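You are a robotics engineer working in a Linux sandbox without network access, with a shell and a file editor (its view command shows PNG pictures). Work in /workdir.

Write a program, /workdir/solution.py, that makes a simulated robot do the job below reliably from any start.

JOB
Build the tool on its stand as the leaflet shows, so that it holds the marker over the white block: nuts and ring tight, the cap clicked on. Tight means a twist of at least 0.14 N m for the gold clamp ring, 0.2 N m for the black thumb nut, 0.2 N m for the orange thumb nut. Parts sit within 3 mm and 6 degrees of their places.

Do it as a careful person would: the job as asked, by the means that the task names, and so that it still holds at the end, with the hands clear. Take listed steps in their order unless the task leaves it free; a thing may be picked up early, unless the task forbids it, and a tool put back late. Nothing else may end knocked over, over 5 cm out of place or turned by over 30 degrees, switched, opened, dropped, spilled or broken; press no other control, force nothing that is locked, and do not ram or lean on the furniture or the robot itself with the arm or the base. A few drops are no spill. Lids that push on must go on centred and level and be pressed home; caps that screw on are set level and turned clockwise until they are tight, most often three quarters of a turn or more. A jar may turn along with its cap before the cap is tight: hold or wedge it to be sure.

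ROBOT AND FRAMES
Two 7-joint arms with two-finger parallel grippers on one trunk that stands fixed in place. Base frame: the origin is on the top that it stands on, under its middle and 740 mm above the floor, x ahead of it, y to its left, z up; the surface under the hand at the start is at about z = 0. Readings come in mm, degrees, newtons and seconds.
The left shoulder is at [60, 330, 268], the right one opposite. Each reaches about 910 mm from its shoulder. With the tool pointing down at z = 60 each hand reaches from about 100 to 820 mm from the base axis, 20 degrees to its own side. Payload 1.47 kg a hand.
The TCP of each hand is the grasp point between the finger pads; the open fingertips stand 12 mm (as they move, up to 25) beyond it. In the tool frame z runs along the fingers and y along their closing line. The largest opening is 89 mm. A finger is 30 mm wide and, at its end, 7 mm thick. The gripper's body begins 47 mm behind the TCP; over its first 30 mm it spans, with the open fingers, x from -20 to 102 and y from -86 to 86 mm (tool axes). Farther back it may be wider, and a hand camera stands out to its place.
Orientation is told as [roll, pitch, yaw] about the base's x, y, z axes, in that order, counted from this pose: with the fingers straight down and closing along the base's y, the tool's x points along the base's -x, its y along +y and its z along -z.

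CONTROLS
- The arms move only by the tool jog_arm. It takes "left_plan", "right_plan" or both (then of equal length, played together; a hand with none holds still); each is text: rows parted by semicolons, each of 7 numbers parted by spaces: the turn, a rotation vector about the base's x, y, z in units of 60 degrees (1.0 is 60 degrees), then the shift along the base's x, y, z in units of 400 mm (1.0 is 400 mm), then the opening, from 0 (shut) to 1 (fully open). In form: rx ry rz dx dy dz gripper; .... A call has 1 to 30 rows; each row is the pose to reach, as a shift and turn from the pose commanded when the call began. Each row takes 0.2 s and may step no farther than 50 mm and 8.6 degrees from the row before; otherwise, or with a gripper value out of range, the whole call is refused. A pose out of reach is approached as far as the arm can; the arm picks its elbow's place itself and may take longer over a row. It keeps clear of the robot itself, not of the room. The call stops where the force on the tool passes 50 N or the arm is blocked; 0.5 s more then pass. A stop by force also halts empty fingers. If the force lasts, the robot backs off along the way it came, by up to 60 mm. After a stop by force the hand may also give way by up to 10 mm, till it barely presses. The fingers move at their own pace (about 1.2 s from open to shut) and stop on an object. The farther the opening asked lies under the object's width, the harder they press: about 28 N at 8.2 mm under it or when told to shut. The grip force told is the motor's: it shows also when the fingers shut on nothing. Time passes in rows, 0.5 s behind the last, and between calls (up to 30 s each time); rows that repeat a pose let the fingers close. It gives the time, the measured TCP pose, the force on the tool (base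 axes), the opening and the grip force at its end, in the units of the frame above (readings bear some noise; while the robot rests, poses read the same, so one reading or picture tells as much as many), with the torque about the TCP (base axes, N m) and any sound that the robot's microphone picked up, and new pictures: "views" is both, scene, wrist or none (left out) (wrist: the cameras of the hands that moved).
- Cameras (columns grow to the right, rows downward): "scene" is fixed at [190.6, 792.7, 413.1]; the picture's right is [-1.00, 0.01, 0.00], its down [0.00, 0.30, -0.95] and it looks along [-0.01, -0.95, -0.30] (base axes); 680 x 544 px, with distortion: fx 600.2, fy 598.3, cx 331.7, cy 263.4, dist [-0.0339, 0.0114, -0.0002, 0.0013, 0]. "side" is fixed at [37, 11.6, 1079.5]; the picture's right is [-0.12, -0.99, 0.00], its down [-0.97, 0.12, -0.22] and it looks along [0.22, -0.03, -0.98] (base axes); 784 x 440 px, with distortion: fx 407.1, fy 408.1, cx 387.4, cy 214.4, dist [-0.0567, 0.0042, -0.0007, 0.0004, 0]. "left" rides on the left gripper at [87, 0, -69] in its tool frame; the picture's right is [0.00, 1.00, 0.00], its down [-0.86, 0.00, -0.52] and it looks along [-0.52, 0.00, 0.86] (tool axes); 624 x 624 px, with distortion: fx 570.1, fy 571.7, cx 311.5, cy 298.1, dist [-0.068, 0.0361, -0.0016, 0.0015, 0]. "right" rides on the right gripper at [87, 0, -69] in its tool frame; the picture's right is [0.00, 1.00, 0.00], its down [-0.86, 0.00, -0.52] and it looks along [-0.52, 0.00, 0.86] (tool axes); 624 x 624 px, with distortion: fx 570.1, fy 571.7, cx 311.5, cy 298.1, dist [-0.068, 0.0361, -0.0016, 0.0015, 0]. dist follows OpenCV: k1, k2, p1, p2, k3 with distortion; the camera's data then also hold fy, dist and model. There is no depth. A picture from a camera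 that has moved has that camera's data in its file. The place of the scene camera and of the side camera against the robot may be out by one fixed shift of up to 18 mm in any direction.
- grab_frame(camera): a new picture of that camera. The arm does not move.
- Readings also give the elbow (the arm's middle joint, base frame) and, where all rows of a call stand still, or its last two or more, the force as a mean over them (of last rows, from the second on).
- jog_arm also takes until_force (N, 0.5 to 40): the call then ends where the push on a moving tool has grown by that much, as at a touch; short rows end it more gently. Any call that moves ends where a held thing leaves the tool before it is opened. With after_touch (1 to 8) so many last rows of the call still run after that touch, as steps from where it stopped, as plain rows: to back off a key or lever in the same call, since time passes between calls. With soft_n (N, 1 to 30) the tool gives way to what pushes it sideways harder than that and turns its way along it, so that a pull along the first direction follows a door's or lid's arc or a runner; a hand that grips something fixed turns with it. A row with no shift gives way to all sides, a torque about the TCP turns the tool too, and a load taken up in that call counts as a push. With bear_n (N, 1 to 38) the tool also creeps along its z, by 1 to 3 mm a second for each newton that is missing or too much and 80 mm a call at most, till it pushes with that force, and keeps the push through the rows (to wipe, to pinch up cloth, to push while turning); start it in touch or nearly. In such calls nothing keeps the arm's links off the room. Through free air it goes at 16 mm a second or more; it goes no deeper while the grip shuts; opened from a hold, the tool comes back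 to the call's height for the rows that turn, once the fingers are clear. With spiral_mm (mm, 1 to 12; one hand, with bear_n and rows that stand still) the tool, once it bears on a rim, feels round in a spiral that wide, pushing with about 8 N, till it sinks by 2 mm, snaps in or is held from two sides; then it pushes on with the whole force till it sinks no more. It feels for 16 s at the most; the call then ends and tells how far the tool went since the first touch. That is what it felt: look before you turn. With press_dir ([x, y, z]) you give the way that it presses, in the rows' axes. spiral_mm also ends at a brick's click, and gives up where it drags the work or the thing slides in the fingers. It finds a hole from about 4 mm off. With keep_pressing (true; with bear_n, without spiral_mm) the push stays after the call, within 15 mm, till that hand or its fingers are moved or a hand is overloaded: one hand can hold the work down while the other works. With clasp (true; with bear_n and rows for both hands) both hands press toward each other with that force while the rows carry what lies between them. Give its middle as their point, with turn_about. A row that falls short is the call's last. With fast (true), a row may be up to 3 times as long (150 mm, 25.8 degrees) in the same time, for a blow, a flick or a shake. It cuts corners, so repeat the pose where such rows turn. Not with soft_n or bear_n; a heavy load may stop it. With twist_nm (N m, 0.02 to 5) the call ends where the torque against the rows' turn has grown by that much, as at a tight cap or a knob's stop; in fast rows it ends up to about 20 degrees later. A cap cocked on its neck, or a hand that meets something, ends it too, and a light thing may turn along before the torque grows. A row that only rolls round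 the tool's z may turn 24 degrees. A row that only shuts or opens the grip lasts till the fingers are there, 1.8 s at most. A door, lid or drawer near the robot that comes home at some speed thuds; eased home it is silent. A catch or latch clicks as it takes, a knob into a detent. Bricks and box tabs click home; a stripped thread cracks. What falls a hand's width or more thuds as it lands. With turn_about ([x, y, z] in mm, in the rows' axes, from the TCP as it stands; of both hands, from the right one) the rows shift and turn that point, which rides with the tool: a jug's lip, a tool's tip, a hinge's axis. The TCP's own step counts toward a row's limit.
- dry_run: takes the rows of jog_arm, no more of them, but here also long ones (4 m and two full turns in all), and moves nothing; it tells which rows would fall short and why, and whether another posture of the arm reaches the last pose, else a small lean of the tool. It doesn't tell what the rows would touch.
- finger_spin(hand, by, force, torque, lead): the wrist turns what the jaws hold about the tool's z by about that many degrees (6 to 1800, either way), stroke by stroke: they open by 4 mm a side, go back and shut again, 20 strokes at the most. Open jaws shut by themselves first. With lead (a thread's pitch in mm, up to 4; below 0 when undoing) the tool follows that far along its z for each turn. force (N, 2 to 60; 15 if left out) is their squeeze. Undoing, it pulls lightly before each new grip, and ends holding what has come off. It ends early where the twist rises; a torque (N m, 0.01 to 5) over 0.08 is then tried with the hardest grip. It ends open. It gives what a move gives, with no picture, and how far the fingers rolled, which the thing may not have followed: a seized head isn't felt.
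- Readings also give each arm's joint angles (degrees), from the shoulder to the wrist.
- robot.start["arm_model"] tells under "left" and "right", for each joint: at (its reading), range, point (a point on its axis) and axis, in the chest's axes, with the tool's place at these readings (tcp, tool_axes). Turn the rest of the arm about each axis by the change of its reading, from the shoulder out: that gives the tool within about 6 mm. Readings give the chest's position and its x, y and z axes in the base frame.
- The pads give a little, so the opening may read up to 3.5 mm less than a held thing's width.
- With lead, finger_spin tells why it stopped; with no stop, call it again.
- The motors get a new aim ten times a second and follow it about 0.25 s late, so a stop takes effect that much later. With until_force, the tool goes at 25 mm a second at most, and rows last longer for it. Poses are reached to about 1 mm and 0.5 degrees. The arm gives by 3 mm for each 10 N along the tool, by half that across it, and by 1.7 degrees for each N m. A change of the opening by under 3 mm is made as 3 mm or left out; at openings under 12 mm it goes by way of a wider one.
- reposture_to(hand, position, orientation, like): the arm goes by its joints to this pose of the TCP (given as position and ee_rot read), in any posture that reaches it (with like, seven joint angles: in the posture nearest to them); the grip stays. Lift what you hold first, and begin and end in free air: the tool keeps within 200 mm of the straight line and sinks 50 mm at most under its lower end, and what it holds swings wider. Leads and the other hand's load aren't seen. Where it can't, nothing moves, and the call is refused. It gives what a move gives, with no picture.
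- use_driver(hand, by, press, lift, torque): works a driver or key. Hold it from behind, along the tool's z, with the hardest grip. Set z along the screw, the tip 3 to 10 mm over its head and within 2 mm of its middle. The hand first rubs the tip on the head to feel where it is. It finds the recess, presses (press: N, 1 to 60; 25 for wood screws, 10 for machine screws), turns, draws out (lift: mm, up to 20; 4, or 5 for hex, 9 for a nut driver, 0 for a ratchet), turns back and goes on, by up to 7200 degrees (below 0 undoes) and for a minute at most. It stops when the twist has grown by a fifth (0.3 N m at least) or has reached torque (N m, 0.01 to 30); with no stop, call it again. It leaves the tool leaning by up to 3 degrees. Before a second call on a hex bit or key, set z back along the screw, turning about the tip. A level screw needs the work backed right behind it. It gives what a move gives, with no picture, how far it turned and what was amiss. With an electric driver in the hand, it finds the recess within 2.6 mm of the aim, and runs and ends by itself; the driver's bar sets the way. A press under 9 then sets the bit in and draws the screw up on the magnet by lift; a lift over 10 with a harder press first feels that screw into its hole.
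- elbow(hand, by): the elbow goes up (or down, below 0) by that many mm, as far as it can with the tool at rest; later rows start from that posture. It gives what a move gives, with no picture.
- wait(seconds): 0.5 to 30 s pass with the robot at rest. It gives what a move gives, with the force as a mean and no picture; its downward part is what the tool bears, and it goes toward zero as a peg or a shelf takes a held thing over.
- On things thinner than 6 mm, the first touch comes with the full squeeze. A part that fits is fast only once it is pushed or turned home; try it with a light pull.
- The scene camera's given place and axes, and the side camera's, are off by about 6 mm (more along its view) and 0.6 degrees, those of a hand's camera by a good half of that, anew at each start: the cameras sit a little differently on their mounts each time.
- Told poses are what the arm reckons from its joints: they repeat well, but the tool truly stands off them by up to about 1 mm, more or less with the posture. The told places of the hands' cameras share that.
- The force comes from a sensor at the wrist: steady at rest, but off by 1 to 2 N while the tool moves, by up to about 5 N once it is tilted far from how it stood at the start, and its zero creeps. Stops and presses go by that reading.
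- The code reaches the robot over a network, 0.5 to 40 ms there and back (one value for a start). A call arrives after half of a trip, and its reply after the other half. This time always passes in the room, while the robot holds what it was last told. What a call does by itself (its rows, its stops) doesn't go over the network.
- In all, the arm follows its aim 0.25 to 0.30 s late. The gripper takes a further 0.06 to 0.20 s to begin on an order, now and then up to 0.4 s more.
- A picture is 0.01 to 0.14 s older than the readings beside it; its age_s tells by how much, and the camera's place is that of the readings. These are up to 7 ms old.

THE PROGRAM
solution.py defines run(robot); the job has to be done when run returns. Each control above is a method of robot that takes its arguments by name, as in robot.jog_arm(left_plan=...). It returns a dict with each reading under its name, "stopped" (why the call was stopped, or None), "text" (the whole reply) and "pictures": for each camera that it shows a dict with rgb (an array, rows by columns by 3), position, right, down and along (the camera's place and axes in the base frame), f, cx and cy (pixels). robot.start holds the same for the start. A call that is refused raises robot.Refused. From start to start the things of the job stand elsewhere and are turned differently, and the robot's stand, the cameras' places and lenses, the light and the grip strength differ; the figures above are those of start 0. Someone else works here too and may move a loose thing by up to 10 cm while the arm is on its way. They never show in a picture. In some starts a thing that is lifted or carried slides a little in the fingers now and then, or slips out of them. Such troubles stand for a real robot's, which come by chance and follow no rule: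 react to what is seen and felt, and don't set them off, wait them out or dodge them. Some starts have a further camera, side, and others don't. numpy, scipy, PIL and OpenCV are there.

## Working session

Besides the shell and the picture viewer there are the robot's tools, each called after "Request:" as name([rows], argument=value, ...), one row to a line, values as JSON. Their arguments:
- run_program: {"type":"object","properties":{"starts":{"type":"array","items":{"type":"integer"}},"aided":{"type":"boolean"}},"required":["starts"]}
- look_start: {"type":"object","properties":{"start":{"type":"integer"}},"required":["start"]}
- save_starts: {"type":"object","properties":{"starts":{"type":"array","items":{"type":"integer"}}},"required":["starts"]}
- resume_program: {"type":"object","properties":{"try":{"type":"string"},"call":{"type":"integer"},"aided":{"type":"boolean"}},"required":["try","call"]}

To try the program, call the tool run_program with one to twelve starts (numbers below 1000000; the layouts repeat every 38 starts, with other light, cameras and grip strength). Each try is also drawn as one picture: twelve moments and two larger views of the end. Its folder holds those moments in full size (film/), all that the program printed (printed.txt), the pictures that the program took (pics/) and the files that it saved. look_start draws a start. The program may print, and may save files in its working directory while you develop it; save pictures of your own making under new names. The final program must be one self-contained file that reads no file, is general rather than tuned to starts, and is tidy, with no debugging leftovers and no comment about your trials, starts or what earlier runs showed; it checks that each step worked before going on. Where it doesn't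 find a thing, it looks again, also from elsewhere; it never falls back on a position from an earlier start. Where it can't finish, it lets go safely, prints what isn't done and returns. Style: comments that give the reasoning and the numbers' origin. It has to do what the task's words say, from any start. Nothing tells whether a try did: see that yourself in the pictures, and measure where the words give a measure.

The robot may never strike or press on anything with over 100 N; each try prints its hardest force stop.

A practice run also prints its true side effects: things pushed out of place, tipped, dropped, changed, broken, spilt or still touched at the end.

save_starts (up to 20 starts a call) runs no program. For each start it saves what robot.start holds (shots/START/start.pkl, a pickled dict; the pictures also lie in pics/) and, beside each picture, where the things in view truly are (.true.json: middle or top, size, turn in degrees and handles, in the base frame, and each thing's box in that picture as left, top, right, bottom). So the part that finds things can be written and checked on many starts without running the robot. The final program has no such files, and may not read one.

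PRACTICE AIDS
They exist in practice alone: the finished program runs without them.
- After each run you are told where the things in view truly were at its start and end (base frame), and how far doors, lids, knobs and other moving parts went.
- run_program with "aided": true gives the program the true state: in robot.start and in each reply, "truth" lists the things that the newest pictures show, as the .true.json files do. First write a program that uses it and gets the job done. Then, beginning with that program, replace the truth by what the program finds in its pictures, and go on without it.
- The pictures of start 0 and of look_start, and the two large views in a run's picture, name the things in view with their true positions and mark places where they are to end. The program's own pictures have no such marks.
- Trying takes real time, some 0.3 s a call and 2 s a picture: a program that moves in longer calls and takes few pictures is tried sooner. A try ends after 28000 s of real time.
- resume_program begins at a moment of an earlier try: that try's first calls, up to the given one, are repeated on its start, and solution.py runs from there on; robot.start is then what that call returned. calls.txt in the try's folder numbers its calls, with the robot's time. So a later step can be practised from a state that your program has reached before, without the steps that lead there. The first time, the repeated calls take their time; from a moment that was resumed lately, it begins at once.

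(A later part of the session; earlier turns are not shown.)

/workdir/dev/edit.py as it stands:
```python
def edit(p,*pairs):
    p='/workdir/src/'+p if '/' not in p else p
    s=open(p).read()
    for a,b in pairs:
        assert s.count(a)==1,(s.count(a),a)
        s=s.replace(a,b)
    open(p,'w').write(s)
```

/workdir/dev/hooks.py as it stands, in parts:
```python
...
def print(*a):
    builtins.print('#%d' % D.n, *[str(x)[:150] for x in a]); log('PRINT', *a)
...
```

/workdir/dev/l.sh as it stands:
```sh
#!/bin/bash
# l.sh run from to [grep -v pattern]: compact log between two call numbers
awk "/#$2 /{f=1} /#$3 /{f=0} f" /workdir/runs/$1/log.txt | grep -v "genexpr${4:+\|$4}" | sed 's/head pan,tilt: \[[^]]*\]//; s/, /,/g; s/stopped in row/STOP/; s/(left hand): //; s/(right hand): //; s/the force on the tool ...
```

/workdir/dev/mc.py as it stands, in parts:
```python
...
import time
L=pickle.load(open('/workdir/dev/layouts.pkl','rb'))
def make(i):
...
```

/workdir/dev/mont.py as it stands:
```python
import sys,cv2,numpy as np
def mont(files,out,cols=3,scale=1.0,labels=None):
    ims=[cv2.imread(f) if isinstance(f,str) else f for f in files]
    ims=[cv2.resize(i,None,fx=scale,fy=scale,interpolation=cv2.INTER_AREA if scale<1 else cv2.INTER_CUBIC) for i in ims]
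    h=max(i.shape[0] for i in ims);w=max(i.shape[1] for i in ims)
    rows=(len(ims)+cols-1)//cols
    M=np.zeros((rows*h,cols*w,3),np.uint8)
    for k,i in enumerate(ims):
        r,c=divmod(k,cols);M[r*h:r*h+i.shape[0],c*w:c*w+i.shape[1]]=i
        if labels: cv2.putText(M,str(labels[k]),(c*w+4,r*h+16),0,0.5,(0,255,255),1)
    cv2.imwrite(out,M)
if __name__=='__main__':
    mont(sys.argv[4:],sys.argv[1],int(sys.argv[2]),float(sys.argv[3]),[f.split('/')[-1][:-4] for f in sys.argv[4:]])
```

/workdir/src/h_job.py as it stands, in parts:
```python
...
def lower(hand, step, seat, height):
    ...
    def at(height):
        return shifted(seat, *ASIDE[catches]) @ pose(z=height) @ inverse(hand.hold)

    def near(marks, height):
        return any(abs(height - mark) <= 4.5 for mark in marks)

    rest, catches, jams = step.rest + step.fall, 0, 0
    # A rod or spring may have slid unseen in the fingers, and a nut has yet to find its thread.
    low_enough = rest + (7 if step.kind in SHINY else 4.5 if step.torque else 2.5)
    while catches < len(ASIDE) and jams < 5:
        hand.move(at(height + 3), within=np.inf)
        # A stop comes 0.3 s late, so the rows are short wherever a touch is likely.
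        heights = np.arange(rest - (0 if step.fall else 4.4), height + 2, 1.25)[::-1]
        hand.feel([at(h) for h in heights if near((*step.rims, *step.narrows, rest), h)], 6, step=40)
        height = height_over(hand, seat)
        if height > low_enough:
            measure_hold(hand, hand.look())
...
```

```bash
cd /workdir && Q=1 W=170 dev/l.sh 042_start72 566 600 "look\|fit " | head -50; echo; Q=1 W=170 dev/l.sh 042_start44 486 545 "look\|fit " | head -70
```

```text
  #566 t1040/1304 jog l 4  [310.0,79.4,244.5] [0.5,-0.3,120.3] F [0.2,1.1,0.3] w 5.6 24.2 q 48,-23,-3,136,-1,67,-14
 > set_down
  #567 t1042/1306 jog l 3  [370.7,79.5,244.1] [0.4,-0.3,120.2] F [-0.1,1.1,0.6] w 5.6 24.2 q 46,-14,-6,129,-1,66,-20
  #568 t1044/1307 rep l 1  [394.6,-89.0,213.3] [0.1,0.2,97.4] F [0.1,1.1,0.2] w 5.6 24.4 q 51,13,1,103,0,64,-31
  #570 t1046/1310 jog l 3  [394.4,-90.5,144.4] [0.1,0.2,97.3] F [0.2,0.9,0.1] w 5.6 23.9 q 50,18,1,109,-0,54,-31
  #571 t1049/1313 jog l 10 {'until_force': 6} [394.9,-91.4,109.9] [0.1,0.3,97.3] F [0.0,0.6,1.1] w 5.6 23.8 q 50,21,2,110,-0,49,-31 STOP 10 force
  #572 t1050/1314 jog l 2  [394.3,-90.4,109.8] [0.1,0.3,97.3] F [0.0,1.0,0.7] w 22.0 0.0 q 50,20,2,111,-0,48,-31
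  #573 t1052/1315 jog l 6  [394.2,-90.0,213.8] [0.0,0.1,97.3] F [-0.1,0.9,0.4] w 22.0 0.2 q 49,13,2,103,-1,64,-31
 > find rod
  #574 t1054/1317 jog l 2  [394.2,-90.1,213.4] [0.0,0.1,97.3] F [-0.1,1.1,0.6] w 88.4 0.0 q 49,13,2,103,-1,64,-31
  #575 t1056/1318 rep l 1  [394.4,-164.0,214.6] [0.2,0.1,90.1] F [-0.3,1.1,0.6] w 88.4 0.0 q 54,25,2,85,-1,69,-34
  #577 t1058/1320 rep l 1  [473.5,-85.1,215.0] [0.2,-0.1,179.9] F [-0.2,1.1,0.8] w 88.4 0.1 q 45,23,0,89,0,68,45
  #579 t1062/1324 rep l 1  [315.1,-85.5,214.4] [0.0,-0.2,-0.1] F [0.1,1.6,0.4] w 88.4 0.1 q 52,4,6,114,-1,61,-121
    leads [(0.23,[394.0,-90.0,70.0],3),(0.16,[309.0,30.0,5.0],2),(0.12,[429.0,-90.0,16.0],3),(0.12,[444.0,-245.0,5.0],1),(0.12,[334.0,-0.0,45.0],2),(0.11,[274.0,15.0,5.0]
    best_pose rod [392.9  -83.83  51.5 ] 0.65 [393.0 -83.7 11.4 y58.2 t5.8]
    polish settle rod 0.38 [392.9 -83.8 4.0 y-82.8 t0.0] -> [394.9 -91.4 4.0 y-85.4 t0.0]
  FOUND rod [393.0 -83.7 11.4 y-74.1 t5.8] middle [394.34 -88.36  58.64] in rack
  PLAN rod cost 0.9 (1.0s) left pick 0.0 pitch 0 graze False open 22 thing [393.0 -83.7 11.4 y-74.1 t5.8] spot None
  #581 t1067/1332 jog l 2  [315.3,-85.5,214.5] [0.0,-0.2,0.0] F [0.1,1.4,0.5] w 21.6 0.0 q 52,4,6,114,-1,61,-121
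  #582 t1069/1333 rep l 1  [402.8,-98.0,221.1] [4.1,-4.1,60.9] F [-0.3,1.0,0.9] w 21.6 0.0 q 56,20,-4,92,-1,74,-67
  #584 t1070/1335 jog l 4  [400.4,-89.3,135.2] [4.1,-4.1,60.7] F [-0.3,0.6,1.4] w 21.6 0.3 q 55,23,-4,102,-1,61,-67
  #585 t1072/1336 jog l 8 {'until_force': 8} [399.5,-87.1,106.4] [4.1,-4.2,60.7] F [-0.2,1.0,0.9] w 21.6 0.1 q 54,25,-3,104,-1,57,-67
  #586 t1074/1337 jog l 2  [399.5,-87.1,106.3] [4.2,-4.2,60.7] F [-0.3,1.3,0.6] w 6.0 23.9 q 54,25,-3,104,-1,57,-67
  #587 t1076/1338 jog l 6  [402.2,-98.2,220.2] [4.1,-4.1,60.7] F [-0.1,0.5,1.2] w 0.0 20.6 q 56,20,-5,92,-1,74,-67 STOP 6 the held thing left the tool
PRINT the rod slipped out of the fingers
 > recover
  #588 t1077/1339 jog l 2  [402.6,-97.8,220.0] [4.1,-4.1,60.7] F [0.0,0.7,0.7] w 8.0 0.1 q 56,20,-5,92,-1,74,-67
  #589 t1078/1340 jog l 2  [402.6,-97.8,220.0] [4.1,-4.1,60.7] F [-0.2,0.9,0.9] w 8.0 0.0 q 56,20,-5,92,-1,74,-67
 > find rod
  #590 t1080/1341 jog l 2  [402.5,-97.7,220.5] [4.1,-4.1,60.7] F [-0.3,1.0,1.3] w 88.8 0.2 q 56,20,-5,92,-1,74,-67
  #591 t1082/1342 rep l 1  [397.6,-179.1,214.9] [-0.1,0.0,89.9] F [-0.5,0.9,0.7] w 88.8 0.0 q 55,28,2,81,-1,71,-33
  #593 t1084/1344 rep l 1  [476.3,-99.4,215.3] [0.0,-0.1,-179.9] F [-0.3,0.7,1.1] w 88.8 0.1 q 46,26,0,85,0,70,46
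  #595 t1088/1347 rep l 1  [318.5,-99.9,214.4] [0.1,-0.2,0.0] F [-0.1,0.8,1.1] w 88.8 0.1 q 55,7,4,111,-1,62,-120
    leads [(0.22,[437.0,-80.0,16.0],3),(0.19,[477.0,-100.0,5.0],3),(0.15,[317.0,25.0,16.0],2),(0.11,[447.0,-255.0,5.0],1),(0.11,[467.0,-145.0,70.0],3),(0.09,[442.0,-115.0
    best_pose rod [393.02 -83.72  51.5 ] 0.56 [418.7 -66.5 20.9 y-177.3 t100.9]
    polish settle rod 0.49 [501.3 -111.6 15.0 y149.0 t90.0] -> [498.4 -118.1 15.0 y142.9 t90.0]
  FOUND rod [498.4 -118.1 15.0 y142.9 t90.0] middle [459.38 -90.97  15.  ] 
  PLAN rod cost 2.4 (1.8s) left pick 0.3 pitch 90 graze True open 22 thing [498.4 -118.1 15.0 y142.9 t90.0] spot None
  #597 t1094/1355 jog l 2  [318.7,-100.0,214.4] [0.1,-0.2,0.1] F [-0.3,1.0,1.0] w 22.0 0.1 q 55,7,4,111,-1,62,-120
  #598 t1098/1356 rep l 1  [482.0,-106.4,153.3] [0.0,-0.2,145.3] F [-0.2,1.0,0.7] w 22.0 0.0 q 46,30,-0,88,0,62,11
    polish relocate rod 0.69 [420.4 -63.8 15.0 y-36.1 t90.0] -> [421.4 -70.3 15.0 y-29.1 t90.0]

  #487 t846/1158 jog l 2  [316.2,73.1,208.1] [-0.1,-0.4,119.9] F [-1.8,-1.3,-1.6] w 6.4 27.1 q 47,-19,-2,140,-1,60,-14
  #488 t848/1160 jog l 14 {'until_force': 6} [316.4,71.8,206.1] [-0.2,-0.1,120.1] F [-1.7,-1.5,0.1] w 6.0 27.3 q 47,-19,-2,140,-1,59,-14 STOP 7 force
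  #490 t849/1162 jog l 2  [315.2,72.9,208.0] [-0.1,-0.1,120.2] F [-1.3,-0.2,-1.1] w 6.0 27.2 q 47,-20,-2,140,-1,60,-14
  #491 t851/1165 jog l 14 {'until_force': 6} [315.8,72.5,205.6] [-0.1,0.2,120.2] F [-0.9,-0.7,-0.4] w 6.0 27.4 q 47,-19,-2,140,-1,59,-14 STOP 7 force
  #493 t852/1167 jog l 2  [313.7,71.6,208.8] [-0.2,-0.1,119.8] F [0.4,0.3,-0.9] w 5.5 27.3 q 47,-20,-2,140,-1,60,-14
  #494 t854/1169 jog l 13 {'until_force': 6} [314.2,70.7,205.9] [-0.1,0.1,119.8] F [0.6,-0.5,0.1] w 5.5 27.4 q 47,-19,-1,140,-1,59,-14 STOP 6 force
  #496 t855/1171 jog l 2  [313.0,69.6,209.0] [-0.1,-0.5,119.8] F [1.6,1.2,-0.3] w 5.5 27.5 q 47,-19,-1,139,-1,60,-14
  #497 t856/1173 jog l 13 {'until_force': 6} [314.0,69.2,206.0] [0.3,0.0,119.8] F [1.8,0.2,0.1] w 5.5 26.6 q 47,-19,-1,140,-0,59,-14 STOP 6 force
  #499 t857/1175 jog l 2  [312.3,67.9,209.3] [-0.2,-0.2,120.3] F [2.1,1.9,-0.9] w 6.0 26.9 q 47,-19,-1,139,-1,60,-13
  #500 t859/1177 jog l 14 {'until_force': 6} [313.4,67.6,206.3] [-0.1,0.0,120.3] F [2.1,0.6,0.0] w 6.0 26.7 q 47,-19,-1,140,-0,59,-13 STOP 7 force
  #502 t860/1179 jog l 2  [314.4,66.7,209.3] [0.1,-0.6,119.7] F [1.9,2.1,-0.1] w 5.5 26.7 q 47,-18,-1,139,-0,60,-14
  #503 t862/1181 jog l 14 {'until_force': 6} [315.0,66.6,206.2] [0.3,-0.1,119.8] F [2.3,0.3,0.2] w 5.5 27.3 q 47,-18,-1,139,-0,59,-14 STOP 7 force
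  #505 t863/1183 jog l 2  [315.6,66.1,208.9] [0.1,-0.3,119.8] F [1.2,1.9,-0.7] w 5.5 26.9 q 47,-18,-1,139,-0,60,-14
  #506 t865/1185 jog l 14 {'until_force': 6} [315.8,65.9,206.0] [0.1,0.1,119.8] F [1.3,0.1,-0.3] w 5.5 27.1 q 47,-18,-1,139,-0,59,-14 STOP 7 force
  #508 t866/1187 jog l 2  [317.2,66.7,208.6] [0.5,-0.4,120.3] F [0.1,0.6,-0.7] w 5.5 27.4 q 47,-18,-1,138,0,60,-14
  #509 t868/1190 jog l 14 {'until_force': 6} [318.1,65.5,205.4] [0.4,0.0,120.3] F [0.5,-0.3,-0.6] w 5.5 27.6 q 46,-18,-1,139,0,59,-14 STOP 7 force
  #511 t869/1193 jog l 2  [318.3,68.5,208.4] [0.5,-0.3,119.9] F [-1.0,-1.1,-1.5] w 6.0 26.7 q 46,-18,-1,139,0,60,-15
  #512 t871/1196 jog l 13 {'until_force': 6} [318.8,67.5,205.7] [0.7,-0.2,119.9] F [-0.3,-0.9,-0.5] w 6.0 27.3 q 46,-18,-1,139,0,59,-15 STOP 6 force
PRINT the rod does not go in
 > recover
  #514 t872/1199 jog l 3  [318.4,68.4,246.3] [-0.3,-0.4,119.9] F [0.7,0.8,-0.9] w 5.5 27.1 q 46,-20,-0,134,-1,66,-14
 > set_down
  #515 t874/1201 rep l 1  [413.7,-44.8,213.5] [0.2,0.0,66.6] F [0.8,0.9,-0.7] w 5.5 26.9 q 48,10,-2,108,0,63,-67
  #517 t875/1204 jog l 3  [412.9,-45.0,145.0] [0.1,0.0,66.7] F [0.6,0.1,-0.6] w 5.5 27.4 q 48,14,-1,114,0,52,-67
  #518 t877/1207 jog l 10 {'until_force': 6} [413.1,-45.3,120.6] [0.2,0.1,66.7] F [0.2,0.4,0.0] w 5.5 26.9 q 47,16,-1,115,0,49,-67 STOP 9 force
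  #519 t879/1208 jog l 2  [413.2,-45.2,120.5] [0.2,0.1,66.7] F [0.5,0.4,-0.4] w 22.1 0.1 q 47,16,-1,115,0,49,-67
  #520 t880/1210 jog l 5  [413.0,-44.8,214.2] [0.2,0.1,66.7] F [0.7,0.5,-0.7] w 22.1 0.0 q 47,9,0,108,0,63,-67
 > find rod
  #521 t883/1213 jog l 2  [413.2,-44.8,214.3] [0.2,0.1,66.7] F [0.9,0.4,-1.0] w 88.8 0.0 q 47,9,0,108,0,63,-67
  #522 t884/1214 rep l 1  [415.3,-117.9,214.7] [0.2,0.0,89.9] F [0.7,0.5,-0.5] w 88.8 0.1 q 51,20,0,93,0,67,-39
  #524 t886/1217 rep l 1  [494.6,-38.5,215.3] [0.2,0.0,180.0] F [0.5,0.3,-0.4] w 88.8 0.1 q 41,20,-1,94,1,66,40
  #526 t890/1221 rep l 1  [336.2,-39.2,214.6] [0.0,-0.1,0.0] F [0.5,0.2,-0.6] w 88.8 0.0 q 43,-1,10,120,0,61,-127
    leads [(0.22,[400.0,-74.0,28.0],3),(0.17,[420.0,-29.0,28.0],3),(0.15,[385.0,-109.0,28.0],3),(0.14,[310.0,31.0,5.0],2),(0.12,[465.0,-204.0,5.0],1),(0.11,[460.0,-44.0,1
    best_pose rod [415.49 -38.32  51.5 ] 0.58 [422.4 -23.7 20.5 y147.8 t90.8]
    polish settle rod 0.61 [383.9 -110.6 23.0 y135.0 t90.0] -> [384.6 -110.8 23.0 y134.4 t90.0]
  FOUND rod [384.6 -110.8 23.0 y134.4 t90.0] middle [404.24 -67.58  23.  ] 
  PLAN rod cost 2.9 (2.7s) left pick 0.3 pitch 90 graze True open 22 thing [384.6 -110.8 23.0 y134.4 t90.0] spot None
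  #528 t897/1231 jog l 2  [336.3,-39.2,214.5] [0.0,-0.1,0.1] F [0.2,0.2,-0.7] w 22.1 0.0 q 43,-1,10,120,0,61,-127
  #529 t902/1234 rep l 1  [414.8,-43.4,161.1] [0.0,0.0,-114.5] F [0.6,0.5,-0.6] w 22.1 0.0 q 47,12,-1,113,0,55,112
    polish relocate rod 0.49 [384.6 -110.8 23.0 y-91.4 t90.0] -> [383.8 -110.1 23.0 y-91.3 t90.0]
  #531 t904/1235 jog l 4  [413.6,-42.4,56.7] [0.0,0.0,-114.5] F [0.6,0.4,-0.7] w 22.1 0.1 q 47,22,-0,118,0,39,112
    polish relocate rod 0.51 [383.8 -110.1 23.0 y-91.3 t90.0] -> [384.1 -109.8 23.0 y-90.4 t90.0]
  #533 t905/1237 jog l 2  [412.8,-42.0,56.8] [0.0,0.0,-113.3] F [0.3,0.3,-0.4] w 22.1 0.1 q 47,22,-1,118,0,39,113
  #534 t906/1238 jog l 3 {'until_force': 8} [413.4,-41.3,48.7] [0.0,0.0,-113.3] F [0.7,0.2,-0.3] w 22.1 0.0 q 47,23,-1,118,0,38,113
  #535 t908/1240 jog l 10 {'until_force': 3} [413.6,-41.7,45.0] [0.0,0.0,-113.3] F [0.8,0.4,0.0] w 22.1 0.0 q 47,24,-1,118,0,38,113 STOP 9 force
  #536 t909/1241 jog l 2  [413.7,-41.6,45.8] [0.0,0.0,-113.3] F [0.5,0.1,-0.5] w 22.1 0.0 q 47,24,-1,118,0,38,113
  #537 t911/1243 jog l 2  [413.7,-41.6,45.7] [0.0,0.0,-113.3] F [0.5,0.0,-0.6] w 5.5 26.9 q 47,24,-1,118,0,38,113
  #538 t913/1244 jog l 6  [413.5,-41.2,160.8] [0.0,0.0,-113.3] F [0.8,0.3,-0.6] w 5.5 26.6 q 47,12,-0,113,0,54,113
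 > install rod
  #539 t914/1247 jog l 3  [413.0,-41.4,227.2] [0.0,0.0,-113.3] F [0.6,0.5,-0.7] w 5.5 27.0 q 47,8,-0,107,0,65,113
  #540 t916/1249 rep l 1  [362.9,40.7,169.1] [-34.0,36.1,-93.3] F [0.3,0.3,0.2] w 5.5 27.4 q 59,37,-20,82,7,111,135
  #541 t918/1250 rep l 1  [277.3,28.8,226.9] [33.9,89.9,-11.2] F [-0.3,0.6,-0.4] w 5.5 26.9 q 72,65,-42,57,14,158,156
  #542 t919/1251 jog l 3  [320.4,70.9,225.3] [-148.9,90.0,165.9] F [-0.5,0.3,-0.5] w 5.5 27.3 q 68,64,-40,60,4,154,148
 > lower rod
  #544 t920/1255 jog l 2  [319.3,71.8,194.9] [-134.9,90.0,-180.0] F [-0.3,0.5,-0.4] w 5.5 26.7 q 68,66,-40,61,7,151,150
```

```bash
cd /workdir && grep -n "STEP [78]" runs/042_start44/log.txt; Q=1 W=170 dev/l.sh 042_start44 440 489 "fit " | head -70; cat dev/sf.py; cat /tmp/t41.out
```

```text
607:STEP 7 rod at call 409
642:STEP 8 rod at call 430
  #440 look left
 > lower rod
  #441 t803/1096 jog l 2  [309.0,80.2,221.4] [0.2,0.4,119.7] F [0.6,0.0,8.8] w 6.0 27.0 q 50,-22,-4,140,-1,62,-14
  #442 t804/1098 jog l 16 {'until_force': 6} [308.7,80.1,217.1] [0.1,0.3,120.1] F [0.7,0.3,-0.6] w 6.0 27.4 q 49,-22,-4,141,-1,61,-14 STOP 2 force
  #443 look left
  #444 t806/1100 jog l 4 {'bear_n': 10,'soft_n': 2} [310.8,78.0,215.0] [0.1,0.7,120.1] F [0.4,-0.3,11.0] w 6.0 27.5 q 49,-22,-4,141,-1,60,-14
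  #445 t807/1101 jog l 2  [309.7,78.8,216.6] [0.5,-0.4,120.1] F [0.8,0.3,-0.6] w 6.0 27.0 q 49,-21,-4,140,-1,62,-14
  #446 t808/1102 jog l 16 {'until_force': 6} [312.1,76.7,214.6] [0.1,0.1,120.1] F [0.8,0.1,0.1] w 6.0 27.3 q 49,-21,-4,140,-1,61,-14 STOP 3 force
  #447 look left
  #448 t809/1105 jog l 4 {'bear_n': 10,'soft_n': 2} [313.3,75.1,214.6] [0.1,0.4,120.1] F [0.2,-0.2,11.0] w 6.0 26.6 q 49,-21,-4,140,-1,60,-14
  #449 t810/1106 jog l 2  [312.2,77.1,216.6] [0.1,-0.4,119.6] F [1.0,0.2,-0.5] w 6.0 27.1 q 49,-21,-4,140,-1,62,-14
  #450 t811/1107 jog l 16 {'until_force': 6} [313.4,74.3,214.2] [0.2,-0.3,120.1] F [0.4,0.4,-0.3] w 6.0 27.0 q 49,-20,-3,139,-1,61,-14 STOP 3 force
  #451 look left
  #452 t813/1109 jog l 4 {'bear_n': 10,'soft_n': 2} [315.0,72.2,214.0] [0.1,0.2,120.1] F [1.0,-0.9,9.0] w 6.0 27.4 q 49,-20,-3,139,-1,60,-14
  #453 t814/1110 jog l 2  [313.7,73.9,214.9] [0.1,-0.3,120.1] F [0.7,0.6,-0.5] w 6.0 26.7 q 49,-20,-3,139,-1,61,-14
  #454 t815/1111 jog l 16 {'until_force': 6} [316.1,71.5,212.8] [0.2,-0.2,120.1] F [0.5,0.5,-0.5] w 6.0 27.0 q 49,-19,-3,139,-1,61,-14 STOP 4 force
  #455 look left
  #456 t816/1114 jog l 4 {'bear_n': 10,'soft_n': 2} [316.5,69.6,205.6] [0.4,0.2,119.6] F [-0.3,-0.7,8.1] w 6.0 26.9 q 49,-19,-3,140,-1,59,-14
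  #457 t817/1115 jog l 2  [314.5,72.1,206.9] [0.6,-0.5,120.2] F [-0.3,0.2,-2.8] w 5.5 27.1 q 49,-19,-3,140,-1,60,-14
  #458 t819/1117 jog l 13 {'until_force': 6} [317.6,67.3,206.1] [0.1,0.2,120.3] F [-0.3,-1.0,0.1] w 6.0 26.8 q 48,-18,-3,139,-1,59,-13 STOP 6 force
  #459 look left
  #460 t820/1120 jog l 2  [317.4,69.8,209.2] [0.2,-0.2,119.9] F [-1.4,-0.7,-0.8] w 6.0 27.6 q 48,-19,-3,139,-1,60,-14
  #461 t822/1122 jog l 14 {'until_force': 6} [317.2,69.5,206.5] [0.1,0.0,119.9] F [-0.9,-1.7,0.4] w 6.0 27.1 q 48,-19,-3,139,-1,59,-14 STOP 7 force
  #462 look left
  #463 t823/1124 jog l 2  [317.0,70.6,209.0] [0.2,-0.2,119.9] F [-1.6,-0.7,-1.0] w 6.0 27.1 q 48,-19,-3,139,-1,60,-14
  #464 t825/1126 jog l 14 {'until_force': 6} [317.2,70.5,206.4] [0.2,-0.1,119.9] F [-1.7,-0.8,-0.2] w 6.0 27.0 q 48,-19,-3,139,-1,59,-14 STOP 7 force
  #465 look left
  #466 t826/1129 jog l 2  [316.1,70.5,209.6] [0.0,-0.1,119.8] F [-0.2,-0.3,-0.6] w 6.0 26.6 q 48,-19,-3,139,-1,60,-14
  #467 t828/1131 jog l 14 {'until_force': 6} [316.0,70.1,206.1] [0.3,0.0,119.9] F [-0.1,-0.2,0.0] w 6.0 26.8 q 48,-19,-3,140,-1,59,-14 STOP 7 force
  #468 look left
  #469 t829/1133 jog l 2  [313.9,70.1,209.4] [-0.1,0.0,119.9] F [-0.2,0.8,-0.5] w 5.5 27.0 q 48,-19,-2,140,-1,60,-14
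  #470 t831/1135 jog l 14 {'until_force': 6} [315.2,68.9,206.1] [-0.1,0.2,119.9] F [-0.1,0.1,-0.2] w 5.5 27.0 q 48,-19,-2,140,-1,59,-14 STOP 7 force
  #471 look left
  #472 t832/1137 jog l 2  [314.9,68.5,209.5] [-0.1,-0.5,119.9] F [0.6,0.1,-1.0] w 5.5 26.7 q 48,-19,-2,139,-1,60,-13
  #473 t834/1140 jog l 14 {'until_force': 6} [315.3,68.2,206.3] [0.0,-0.1,120.0] F [1.0,-0.2,0.2] w 5.5 26.8 q 48,-19,-2,140,-1,59,-14 STOP 7 force
  #474 look left
  #475 t835/1142 jog l 2  [316.4,68.9,209.2] [0.2,-0.5,120.0] F [-1.1,0.3,-0.8] w 5.5 26.7 q 48,-18,-2,139,-1,60,-14
  #476 t837/1144 jog l 14 {'until_force': 6} [317.5,67.2,206.0] [0.3,0.0,120.0] F [0.2,-0.9,0.0] w 6.0 27.2 q 48,-18,-2,139,-0,59,-14 STOP 7 force
  #477 look left
  #478 t838/1146 jog l 2  [318.2,70.4,208.8] [0.7,-0.3,120.1] F [-1.4,-1.0,-0.8] w 6.0 26.8 q 48,-18,-3,139,-0,60,-15
  #479 t840/1148 jog l 14 {'until_force': 6} [318.6,69.9,205.9] [0.6,-0.1,120.1] F [-1.0,-1.3,0.0] w 6.0 27.5 q 48,-18,-2,139,-0,59,-15 STOP 7 force
  #480 look left
  #481 t841/1150 jog l 2  [318.6,71.3,208.3] [0.6,-0.1,119.6] F [-2.2,-1.4,-1.7] w 6.4 26.9 q 48,-19,-3,139,-0,60,-15
  #482 t842/1152 jog l 13 {'until_force': 6} [318.5,69.7,205.9] [0.5,-0.1,119.7] F [-1.5,-1.3,0.0] w 6.0 27.5 q 48,-18,-2,139,-0,59,-15 STOP 6 force
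  #483 look left
  #484 t843/1155 jog l 2  [317.9,72.9,207.9] [0.2,0.1,119.8] F [-2.5,-1.5,-1.6] w 6.4 27.1 q 47,-19,-2,140,-1,59,-15
  #485 t845/1156 jog l 13 {'until_force': 6} [317.7,72.4,206.2] [0.4,0.0,119.8] F [-1.6,-1.6,-0.3] w 6.4 27.3 q 47,-19,-2,140,-0,59,-15 STOP 5 force
  #486 look left
  #487 t846/1158 jog l 2  [316.2,73.1,208.1] [-0.1,-0.4,119.9] F [-1.8,-1.3,-1.6] w 6.4 27.1 q 47,-19,-2,140,-1,60,-14
  #488 t848/1160 jog l 14 {'until_force': 6} [316.4,71.8,206.1] [-0.2,-0.1,120.1] F [-1.7,-1.5,0.1] w 6.0 27.3 q 47,-19,-2,140,-1,59,-14 STOP 7 force
"""sf.py run [call numbers...]: overlay of the logged fits -> view/a.png"""
from lib import *
from mont import mont
run=sys.argv[1]; fits,looks,cams=pickle.load(open(f"/workdir/runs/{run}/fits.pkl","rb")); ims=[];lab=[]
zoom=int(os.environ.get('Z',40)); size=int(os.environ.get('S',400))
for a in sys.argv[2:]:
    n=int(a.rstrip('r')); F=[f for f in fits if f['n']==n]
    if a.endswith('r') or not F:
        ims.append(cv2.resize(cv2.rotate((255*(picture(run,n,'')['rgb'][:,:,::-1]/255.)**.7).astype(np.uint8),cv2.ROTATE_180),(size,size),interpolation=cv2.INTER_AREA)); lab.append(a); continue
    last={}
    for f in F: last[f['who'],f['kind']]=f
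    for f in last.values():
        ims.append(overlay(view_of(run,f),[(f['kind'],f['T'])]+[(k,f['T']@inverse(f['T0'])@T) for k,T in f['riders']],zoom,size)); lab.append(f"{n} {f['who']} {f['kind']} {f['sup']:.2f}")
mont(ims,'/workdir/view/a.png',min(len(ims),int(os.environ.get('C',4))),1,lab)
mount [[0.0, 0.0, 1.0], [0.0, 0.0, -1.0], [0.55, -0.0, -0.83], [-0.55, 0.0, -0.83], [0.54, -0.81, -0.22], [0.96, -0.19, -0.22], [-0.96, -0.19, -0.22], [-0.54, -0.81, -0.22], [-0.54, 0.81, -0.22], [0.19, 0.96, -0.22], [0.81, 0.54, -0.22]]
block [[0.0, 0.0, 1.0], [-0.0, 0.28, -0.96], [-0.0, -1.0, 0.0], [-0.0, 1.0, 0.0], [-0.97, 0.0, -0.25], [0.97, 0.0, -0.25]]
body [[0.0, 0.0, 1.0], [0.05, -0.98, -0.18], [0.05, 0.98, -0.18]]
carriage [[0.0, 0.0, 1.0], [0.12, -0.0, -0.99], [-0.27, -0.96, 0.0], [-0.27, 0.96, 0.0], [1.0, -0.0, 0.0]]
plate [[0.0, 0.0, 1.0], [-1.0, 0.0, 0.0], [1.0, -0.0, 0.0], [-0.0, -1.0, 0.0], [-0.0, 1.0, 0.0]]
031_start13 42 mount old  0.68 [146.5 -93.2 -1.0 y-168.6 t0.3] new 0.68/t0 0.68/t0 0.68/t0 0.68/t0 0.67/t0 6s
031_start14 147 body old  0.69 [437.2 268.1 -0.5 y74.2 t0.3] new 0.69/t0 0.35/t19 0.30/t23 0.23/t11 0.13/t23 5s
031_start14 698 plate old  0.65 [595.5 -189.3 -1.1 y-124.5 t0.3] new 0.65/t0 0.65/t1 0.63/t2 0.62/t3 0.58/t4 3s
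033_start12 280 body old  0.72 [235.0 276.8 -0.3 y175.6 t0.2] new 0.72/t0 0.36/t20 0.24/t21 0.21/t101 0.19/t21 5s
033_start13 217 body old  0.68 [207.3 472.0 4.6 y-90.0 t14.5] new 0.68/t14 0.29/t10 0.17/t6 0.15/t14 0.12/t97 5s
```

```bash
cd /workdir && Q=1 W=170 dev/l.sh 042_start44 430 442; S=520 C=3 python dev/sf.py 042_start44 440r 443r 459r
```

```text
  #430 t786/1080 jog l 4  [276.3,87.5,268.8] [0.1,0.0,149.6] F [0.8,0.2,-0.7] w 0.0 22.7 q 46,-30,2,138,1,72,17
STEP 8 rod at call 430
  PLAN rod cost 0.8 (1.3s) left pick 0.0 pitch 0 graze False open 22 thing [415.5 -38.3 4.0 y-83.1 t0.0] spot None
  #431 t789/1083 jog l 2  [276.3,87.5,268.5] [0.1,-0.1,149.6] F [0.9,0.2,-0.5] w 22.1 0.1 q 46,-30,2,138,1,72,17
  #432 t792/1084 rep l 1  [412.5,-45.4,214.1] [0.2,0.0,66.8] F [0.8,0.2,-0.3] w 22.1 0.0 q 46,9,1,108,-0,63,-66
  #433 look left
    fit relocate rack sup 0.99 d [-0.19 -0.03 -0.  ] [-0.    0.   -0.08]
  #434 t793/1086 jog l 4  [412.4,-44.6,128.0] [0.1,0.1,66.9] F [0.8,0.5,-0.2] w 22.1 0.0 q 45,15,2,115,-0,50,-66
  #435 t795/1088 jog l 8 {'until_force': 8} [412.5,-44.3,98.2] [0.2,0.0,66.9] F [0.9,0.2,-0.2] w 22.1 0.0 q 45,18,2,117,-1,46,-66
  #436 t797/1089 jog l 2  [412.5,-44.5,99.2] [0.2,0.0,66.9] F [1.1,0.6,-0.1] w 6.0 26.3 q 45,18,2,117,-1,46,-66
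  #437 t798/1090 jog l 6  [412.6,-44.7,213.9] [0.2,0.0,66.9] F [0.6,0.4,-0.7] w 6.0 27.3 q 44,9,3,108,-0,63,-66
 > install rod
  #438 t801/1093 rep l 1  [265.7,38.9,246.0] [0.3,-0.1,119.8] F [0.6,0.6,-0.9] w 6.0 26.8 q 53,-23,1,136,1,66,-6
  #439 t802/1094 jog l 3  [308.1,81.8,246.5] [0.3,0.0,119.7] F [0.7,0.1,-0.8] w 6.0 27.1 q 50,-24,-4,137,-2,67,-14
  #440 look left
    fit measure_work stand sup 0.80 d [-0.25 -0.05 -0.  ] [ 0.   -0.01 -0.01]
    fit measure_work body sup 0.83 d [-0.02  0.04 -0.  ] [0.   0.   0.06]
    fit measure_work body sup 0.82 d [ 1.45  0.04 -0.  ] [ 0.   -0.01  0.07]
    fit measure_work body sup 0.84 d [-1.49  0.04  0.  ] [0.   0.01 0.06]
 > lower rod
  #441 t803/1096 jog l 2  [309.0,80.2,221.4] [0.2,0.4,119.7] F [0.6,0.0,8.8] w 6.0 27.0 q 50,-22,-4,140,-1,62,-14
```

View /workdir/view/a.png

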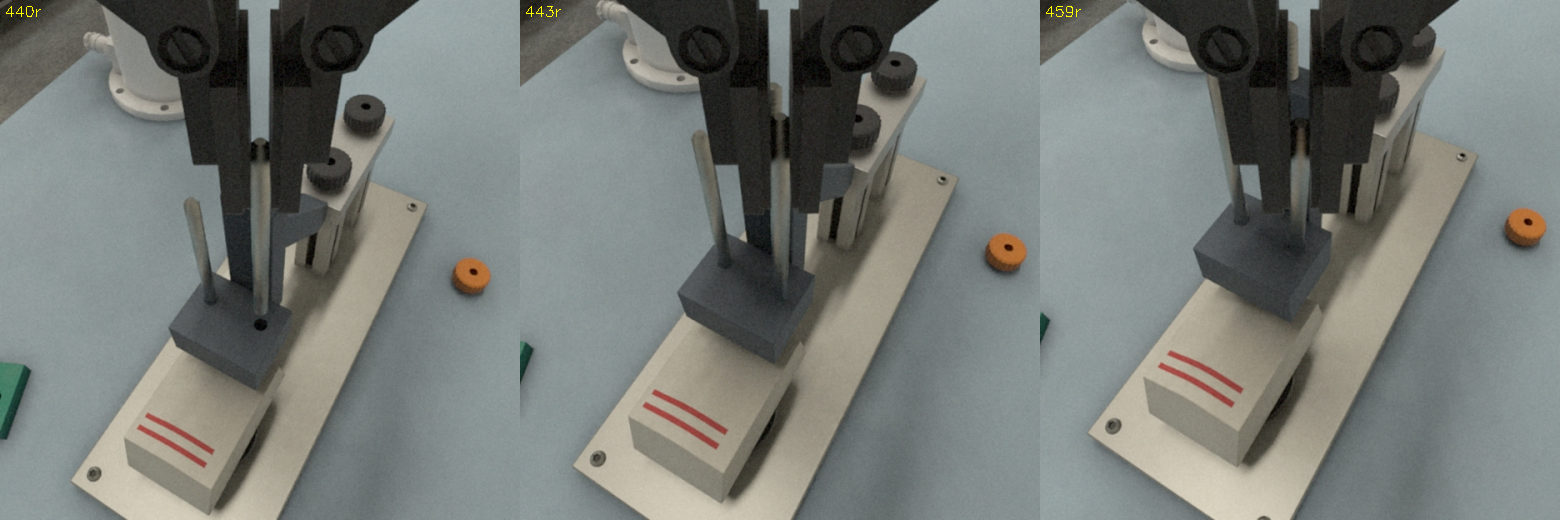

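```bash
cd /workdir && cat > dev/t48.py <<'E'
import re,glob,sys,collections
kind=sys.argv[1]; top=float(sys.argv[2]); out=[]
for f in sorted(glob.glob('/workdir/runs/0[34]*_start*/log.txt')):
    L=open(f).read().split('\n')
    for i,l in enumerate(L):
        if l.startswith(' > lower '+kind):
            z=[];z0=None
            for x in L[i+1:]:
                if x.startswith(' > ') or x.startswith('STEP') or x.startswith('PRINT'): end=x; break
                mm=re.match(r'  #(\d+) \S+ jog \w \d+ (\{.*?\})? ?\[(.*?)\].* F \[(.*?)\]',x)
                if not mm: continue
                p=float(mm[3].split(',')[2]); fz=float(mm[4].split(',')[2])
                if z0 is None: z0=p-top-(fz*0.3 if fz>3 else 0); n=mm[1]; f0=fz
                elif mm[2]: z.append(round(p-z0))
            out.append((f.split('/')[-2],n,f0,z,end))
print(len(out),collections.Counter(o[3][0] for o in out if len(o[3])==1).most_common())
for o in out:
    if len(o[3])>1 or o[2]>3: print(o)
E
python dev/t48.py rod 30; python dev/t48.py spring 55; cat /tmp/t41.out | tail -n +6
```

```text
68 [(0, 47), (-1, 8), (1, 4), (2, 3), (-2, 1)]
('031_start13', '435', -0.1, [19, 20, 20, 0], ' > press_home rod')
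('041_start31', '473', 0.7, [20, 18, 0], ' > press_home rod')
('042_start44', '441', 8.8, [28, 26, 26, 26, 25, 25, 24, 17, 17, 18, 18, 17, 17, 18, 17, 17, 17, 17, 17, 17, 17, 17, 18, 17, 17, 17, 17], 'PRINT the rod does not go in')
('042_start67', '395', 0.0, [18, 17, 20, 20, 0], ' > press_home rod')
('042_start72', '546', 0.6, [13, 13, 13, 12, 13, 12, 12, 12, 13, 12], 'PRINT the rod does not go in')
64 [(10, 47), (11, 9), (9, 6)]
('033_start18', '434', -0.7, [44, 44, 45, 45, 45, 45, 44, 45, 9], ' > check spring')
('033_start18', '472', -0.9, [44, 10], ' > check spring')
031_start13 42 mount old  0.68 [146.5 -93.2 -1.0 y-168.6 t0.3] new 0.68/t0 0.68/t0 0.68/t0 0.68/t0 0.67/t0 6s
031_start14 147 body old  0.69 [437.2 268.1 -0.5 y74.2 t0.3] new 0.69/t0 0.35/t19 0.30/t23 0.23/t11 0.13/t23 5s
031_start14 698 plate old  0.65 [595.5 -189.3 -1.1 y-124.5 t0.3] new 0.65/t0 0.65/t1 0.63/t2 0.62/t3 0.58/t4 3s
033_start12 280 body old  0.72 [235.0 276.8 -0.3 y175.6 t0.2] new 0.72/t0 0.36/t20 0.24/t21 0.21/t101 0.19/t21 5s
033_start13 217 body old  0.68 [207.3 472.0 4.6 y-90.0 t14.5] new 0.68/t14 0.29/t10 0.17/t6 0.15/t14 0.12/t97 5s
033_start13 557 carriage old  0.63 [258.6 30.0 -0.2 y-122.4 t2.1] new 0.65/t1 0.63/t0 0.57/t179 0.49/t11 0.34/t2 5s
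033_start17 491 plate old  0.71 [244.6 -363.5 -1.3 y5.7 t0.3] new 0.71/t0 0.50/t0 0.37/t10 0.35/t16 0.35/t16 4s
033_start20 81 plate old  0.00 None new 0.38/t83 0.36/t83 0.32/t98 0.31/t86 0.31/t102 4s
033_start22 54 mount old  0.67 [265.4 62.1 10.9 y-179.4 t0.4] new 0.67/t0 0.66/t2 0.60/t174 0.60/t174 0.60/t174 6s
041_start28 65 block old  0.64 [117.8 37.1 -0.6 y166.9 t1.3] new 0.64/t1 0.50/t11 0.42/t9 0.41/t179 0.33/t25 3s
041_start33 48 mount old  0.66 [217.6 -266.7 -1.4 y44.2 t0.4] new 0.66/t0 0.66/t0 0.66/t0 0.66/t0 0.56/t6 6s
041_start37 182 body old  0.60 [487.2 301.3 0.1 y-176.2 t0.1] new 0.60/t0 0.25/t21 0.25/t20 0.13/t102 0.12/t16 5s
041_start37 201 body old  0.61 [485.2 300.6 0.0 y-176.0 t0.0] new 0.61/t0 0.28/t17 0.24/t22 0.19/t99 0.09/t19 5s
042_start42 70 block old  0.58 [12.0 126.1 -0.3 y-155.7 t1.3] new 0.58/t1 0.51/t10 0.45/t2 0.43/t10 0.41/t174 3s
042_start42 90 block old  0.68 [10.2 125.5 -0.9 y-155.5 t1.8] new 0.68/t2 0.56/t5 0.55/t14 0.51/t9 0.42/t177 3s
042_start42 111 block old  0.69 [5.0 129.1 -0.1 y-154.2 t1.8] new 0.69/t2 0.62/t8 0.58/t17 0.57/t18 0.54/t3 3s
042_start42 128 block old  0.59 [2.9 130.3 -0.4 y-154.5 t0.7] new 0.59/t1 0.53/t7 0.52/t4 0.42/t12 0.41/t163 3s
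```

```bash
cd /workdir && cat > /tmp/e.py <<'E'
import sys; sys.path.insert(0,'/workdir/dev')
from edit import edit
edit('h_job.py',('low_enough = rest + (7 if','low_enough = rest + (14 if'))
E
python /tmp/e.py; grep -n "STEP 9\|STEP 10" runs/042_start42/log.txt;  Q=1 W=170 dev/l.sh 042_start42 540 600 "look\|measure_work" | head -90
```

```text
749:STEP 9 carriage at call 502
967:STEP 10 spring at call 600
  #540 t992/1226 jog r 14 {'until_force': 6} [242.9,133.1,226.3] [0.0,-0.3,-89.9] F [-0.2,-0.5,0.7] w 48.0 27.9 q 66,6,3,110,-0,64,-21 STOP 6 force
    fit measure_hold carriage sup 0.79 d [-0.02 -0.02 -0.  ] [-0.02 -0.32 -0.05]
  #542 t993/1228 jog r 2  [241.7,134.2,229.1] [0.1,-0.6,-90.2] F [-0.3,-0.4,-1.0] w 48.0 27.5 q 66,6,3,110,-1,65,-21
  #543 t995/1233 jog r 15 {'until_force': 6} [242.1,135.2,226.2] [0.1,-0.2,-90.2] F [-0.4,-0.8,0.8] w 48.0 27.6 q 66,6,3,110,-0,64,-21 STOP 7 force
    fit measure_hold carriage sup 0.81 d [-0.02 -0.02  0.  ] [-0.05 -0.3  -0.05]
  #545 t996/1237 jog r 2  [239.5,134.1,229.0] [0.1,-0.7,-90.2] F [-0.2,-0.5,-0.5] w 48.0 27.8 q 66,6,3,110,-1,65,-20
  #546 t998/1239 jog r 15 {'until_force': 6} [239.9,135.1,226.2] [0.2,-0.4,-90.3] F [-0.2,-0.7,0.9] w 48.0 27.9 q 66,6,3,110,-1,64,-20 STOP 7 force
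    fit measure_hold carriage sup 0.83 d [-0.02 -0.02  0.01] [-0.03 -0.29 -0.05]
  #548 t999/1242 jog r 2  [238.5,134.0,228.7] [-0.3,-0.5,-89.7] F [-0.3,-0.7,-0.6] w 48.0 27.6 q 66,6,3,110,-0,65,-21
  #549 t1001/1244 jog r 15 {'until_force': 6} [239.1,134.3,226.3] [-0.2,-0.4,-89.7] F [-0.2,-0.6,1.0] w 48.0 27.7 q 66,6,4,110,-0,64,-21 STOP 7 force
    fit measure_hold carriage sup 0.79 d [-0.01 -0.02 -0.  ] [-0.03 -0.32 -0.05]
  #551 t1002/1247 jog r 2  [236.8,133.6,229.2] [-0.2,-0.4,-90.2] F [-0.4,-0.7,-0.8] w 48.0 27.5 q 66,5,4,110,-0,65,-20
  #552 t1004/1250 jog r 15 {'until_force': 6} [236.8,133.7,226.1] [0.0,-0.2,-90.2] F [-0.4,-0.7,0.7] w 48.0 27.9 q 66,5,4,111,-0,64,-20 STOP 7 force
    fit measure_hold carriage sup 0.78 d [-0.03 -0.02  0.01] [-0.05 -0.34 -0.05]
  #554 t1006/1253 jog r 2  [237.2,131.7,228.9] [-0.1,-0.2,-90.2] F [-0.4,-0.5,-0.7] w 48.0 27.6 q 65,5,4,111,-0,64,-20
  #555 t1008/1255 jog r 14 {'until_force': 6} [237.8,131.5,226.2] [0.0,-0.2,-90.2] F [-0.1,-0.5,0.7] w 48.0 27.8 q 65,5,4,111,-0,64,-20 STOP 6 force
    fit measure_hold carriage sup 0.82 d [-0.02 -0.02  0.01] [-0.04 -0.29 -0.05]
  #557 t1009/1258 jog r 2  [236.8,130.3,228.6] [-0.1,-0.2,-89.7] F [-0.6,-0.7,-0.5] w 48.0 27.9 q 65,5,4,111,-0,64,-21
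  #558 t1011/1260 jog r 15 {'until_force': 6} [237.2,131.6,226.3] [0.1,0.1,-89.7] F [-0.3,-0.7,0.7] w 48.0 27.6 q 65,5,4,112,-0,63,-21 STOP 7 force
    fit measure_hold carriage sup 0.78 d [-0.02 -0.02  0.01] [-0.06 -0.33 -0.04]
  #560 t1012/1262 jog r 2  [237.9,128.8,228.7] [-0.3,-0.7,-90.2] F [0.0,-0.6,-0.8] w 48.0 27.6 q 65,5,4,111,-0,65,-21
  #561 t1014/1265 jog r 15 {'until_force': 6} [238.9,129.5,226.4] [-0.1,-0.3,-90.2] F [-0.3,-0.6,0.9] w 48.0 27.9 q 65,5,4,111,-0,64,-21 STOP 7 force
    fit measure_hold carriage sup 0.81 d [-0.01 -0.02  0.  ] [-0.02 -0.32 -0.06]
  #563 t1015/1268 jog r 2  [239.7,128.3,229.1] [-0.1,-0.3,-90.2] F [-0.5,-0.5,-0.7] w 48.0 27.7 q 65,5,4,111,-0,64,-21
  #564 t1017/1270 jog r 15 {'until_force': 6} [240.2,128.6,226.2] [0.0,0.1,-90.3] F [-0.2,-0.6,1.0] w 48.0 27.9 q 64,4,4,112,-0,64,-21 STOP 7 force
    fit measure_hold carriage sup 0.86 d [-0.03 -0.01  0.01] [-0.04 -0.25 -0.02]
  #566 t1018/1273 jog r 2  [241.2,128.5,228.6] [0.1,-0.8,-89.8] F [-0.2,-0.7,-0.6] w 48.0 28.1 q 64,5,4,111,-1,65,-21
  #567 t1020/1275 jog r 14 {'until_force': 6} [241.0,129.7,226.1] [0.1,-0.3,-89.8] F [0.0,-0.6,0.7] w 48.0 28.0 q 64,5,4,111,-1,64,-21 STOP 6 force
    fit measure_hold carriage sup 0.80 d [-0.01 -0.02 -0.  ] [-0.03 -0.33 -0.05]
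  #569 t1021/1278 jog r 2  [242.7,129.8,228.9] [-0.4,-0.7,-89.8] F [-0.4,-0.5,-0.7] w 48.0 27.7 q 64,5,4,110,-0,65,-22
  #570 t1023/1281 jog r 14 {'until_force': 6} [242.8,130.6,226.1] [-0.1,-0.3,-89.8] F [-0.4,-0.6,1.0] w 48.0 28.0 q 64,5,4,111,-0,64,-22 STOP 6 force
    fit measure_hold carriage sup 0.80 d [-0.   -0.02 -0.01] [-0.03 -0.3  -0.05]
PRINT the carriage does not go in
 > recover
  #572 t1024/1283 jog r 3  [242.6,129.9,266.5] [-0.1,-0.8,-89.7] F [0.0,-0.7,-0.5] w 48.0 27.3 q 64,4,5,105,-1,71,-21
 > set_down
  #573 t1026/1287 rep r 1  [222.1,-95.6,155.1] [-0.1,-0.2,-161.0] F [-0.2,-0.5,-0.5] w 48.0 27.4 q 54,-32,1,159,1,54,35
    fit measure_hold carriage sup 0.85 d [ 0.07 -0.04 -0.05] [-0.    0.03 -0.07]
  #575 t1027/1289 jog r 3  [221.4,-96.1,85.6] [-0.1,-0.2,-160.9] F [-0.1,-0.5,-0.7] w 48.0 27.9 q 54,-22,2,165,2,37,35
  #576 t1030/1291 jog r 10 {'until_force': 6} [222.0,-95.0,46.2] [-0.1,-0.2,-161.4] F [-0.1,-0.7,-0.7] w 48.0 27.7 q 53,-12,3,166,2,26,36
  #577 t1032/1294 jog r 11 {'until_force': 3} [221.7,-94.8,40.4] [-0.1,-0.2,-161.4] F [-0.5,-0.7,0.6] w 48.0 27.6 q 53,-11,3,166,2,25,36 STOP 8 force
  #578 t1033/1295 jog r 2  [221.7,-94.8,40.3] [-0.1,-0.2,-161.4] F [-0.3,-0.8,0.4] w 63.6 0.1 q 53,-11,3,166,2,25,36
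  #579 t1035/1297 jog r 6  [222.0,-95.7,155.4] [-0.1,-0.1,-161.4] F [-0.4,-0.6,0.3] w 63.6 0.1 q 52,-32,3,159,2,54,35
  PLAN carriage cost 0.7 (0.1s) left pick 0.0 pitch 0 graze False open 64 thing [201.3 -101.7 -0.0 y-161.2 t0.0] spot None
  #580 t1037/1299 rep r 1  [370.5,-366.8,308.6] [-0.5,0.2,-170.3] F [-0.4,-0.8,0.4] w 63.6 0.1 q -8,-33,1,134,1,79,-17
  #581 t1039/1300 rep r 1  [152.0,-583.2,460.1] [0.0,0.3,-179.9] F [-0.3,-0.7,-0.2] w 63.6 0.1 q -66,-33,-2,108,-1,105,-68
  #582 t1041/1302 jog l 2  [83.5,599.6,459.6] [0.2,0.0,-165.0] F [0.2,-0.3,0.0] w 64.0 0.1 q -81,-33,-2,108,-1,105,-68
  #583 t1043/1303 rep l 1  [366.1,528.8,373.4] [-0.2,-0.3,-163.7] F [0.5,-0.3,0.1] w 64.0 0.2 q -29,-21,-3,114,-1,87,-16
  #584 t1045/1304 rep l 1  [466.6,197.9,267.9] [-0.1,-0.1,-162.7] F [0.2,-0.3,-0.1] w 64.0 0.1 q 18,-9,-0,120,-0,69,35
  #585 t1047/1305 rep l 1  [221.7,-94.3,155.8] [0.1,0.0,-161.0] F [0.0,-0.2,0.2] w 64.0 0.1 q 56,2,13,127,-1,51,89
    fit relocate carriage sup 0.95 d [ 0.46 -1.07 -0.  ] [-0.   -0.   -0.03]
  #587 t1050/1308 jog l 4  [222.0,-95.9,62.1] [0.2,-0.1,-160.9] F [-0.1,0.1,0.0] w 64.0 0.2 q 57,13,12,132,-5,36,92
    fit relocate carriage sup 0.79 d [-0.06  0.36 -0.  ] [-0.   -0.   -0.22]
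  #589 t1050/1309 jog l 2  [222.0,-95.9,62.0] [0.2,-0.1,-161.4] F [-0.1,-0.2,0.0] w 64.0 0.1 q 56,13,12,132,-5,36,91
  #590 t1052/1310 jog l 6 {'until_force': 8} [222.2,-95.8,41.2] [0.2,-0.1,-161.4] F [0.2,-0.2,0.1] w 64.0 0.0 q 57,16,12,132,-6,32,92
  #591 t1054/1312 jog l 2  [222.3,-95.8,41.3] [0.2,0.0,-161.4] F [-0.2,-0.2,0.1] w 48.0 27.2 q 57,16,12,132,-6,32,92
    fit take carriage sup 0.80 d [-0.03  0.03 -0.  ] [-0.    0.   -0.35]
    fit take carriage sup 0.88 d [-0.22  0.02  0.14] [-0.11  0.41 -0.02]
  #593 t1056/1314 jog l 6  [221.9,-95.4,155.6] [0.2,0.0,-161.4] F [0.1,-0.4,-1.0] w 48.0 27.9 q 55,2,14,127,-1,51,88
 > install carriage
  #594 t1058/1316 rep l 1  [239.8,132.6,267.1] [0.1,0.0,-89.3] F [0.1,-0.5,-0.9] w 48.0 28.3 q 44,-43,3,146,2,76,136
    fit measure_hold carriage sup 0.83 d [-0.1  -0.    0.04] [-0.15 -0.55 -0.08]
 > lower carriage
  #596 t1059/1319 jog l 2  [240.0,132.1,236.9] [0.2,0.0,-89.4] F [-0.2,-0.2,-0.9] w 48.0 28.0 q 44,-42,3,151,2,71,136
  #597 t1066/1326 jog l 17 {'until_force': 6} [240.0,131.5,152.3] [0.1,0.0,-89.4] F [-0.3,0.2,0.4] w 48.0 27.4 q 44,-37,4,162,3,54,136 STOP 17 force
  #598 t1067/1327 jog l 2  [240.0,131.5,152.3] [0.1,0.0,-89.4] F [0.1,-0.3,0.0] w 55.8 0.1 q 44,-37,4,162,3,54,136
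  #599 t1069/1327 jog l 7  [240.5,131.9,287.4] [0.1,-0.1,-89.4] F [0.0,-0.4,0.0] w 55.8 0.1 q 43,-43,3,143,2,80,136
 > check carriage
```

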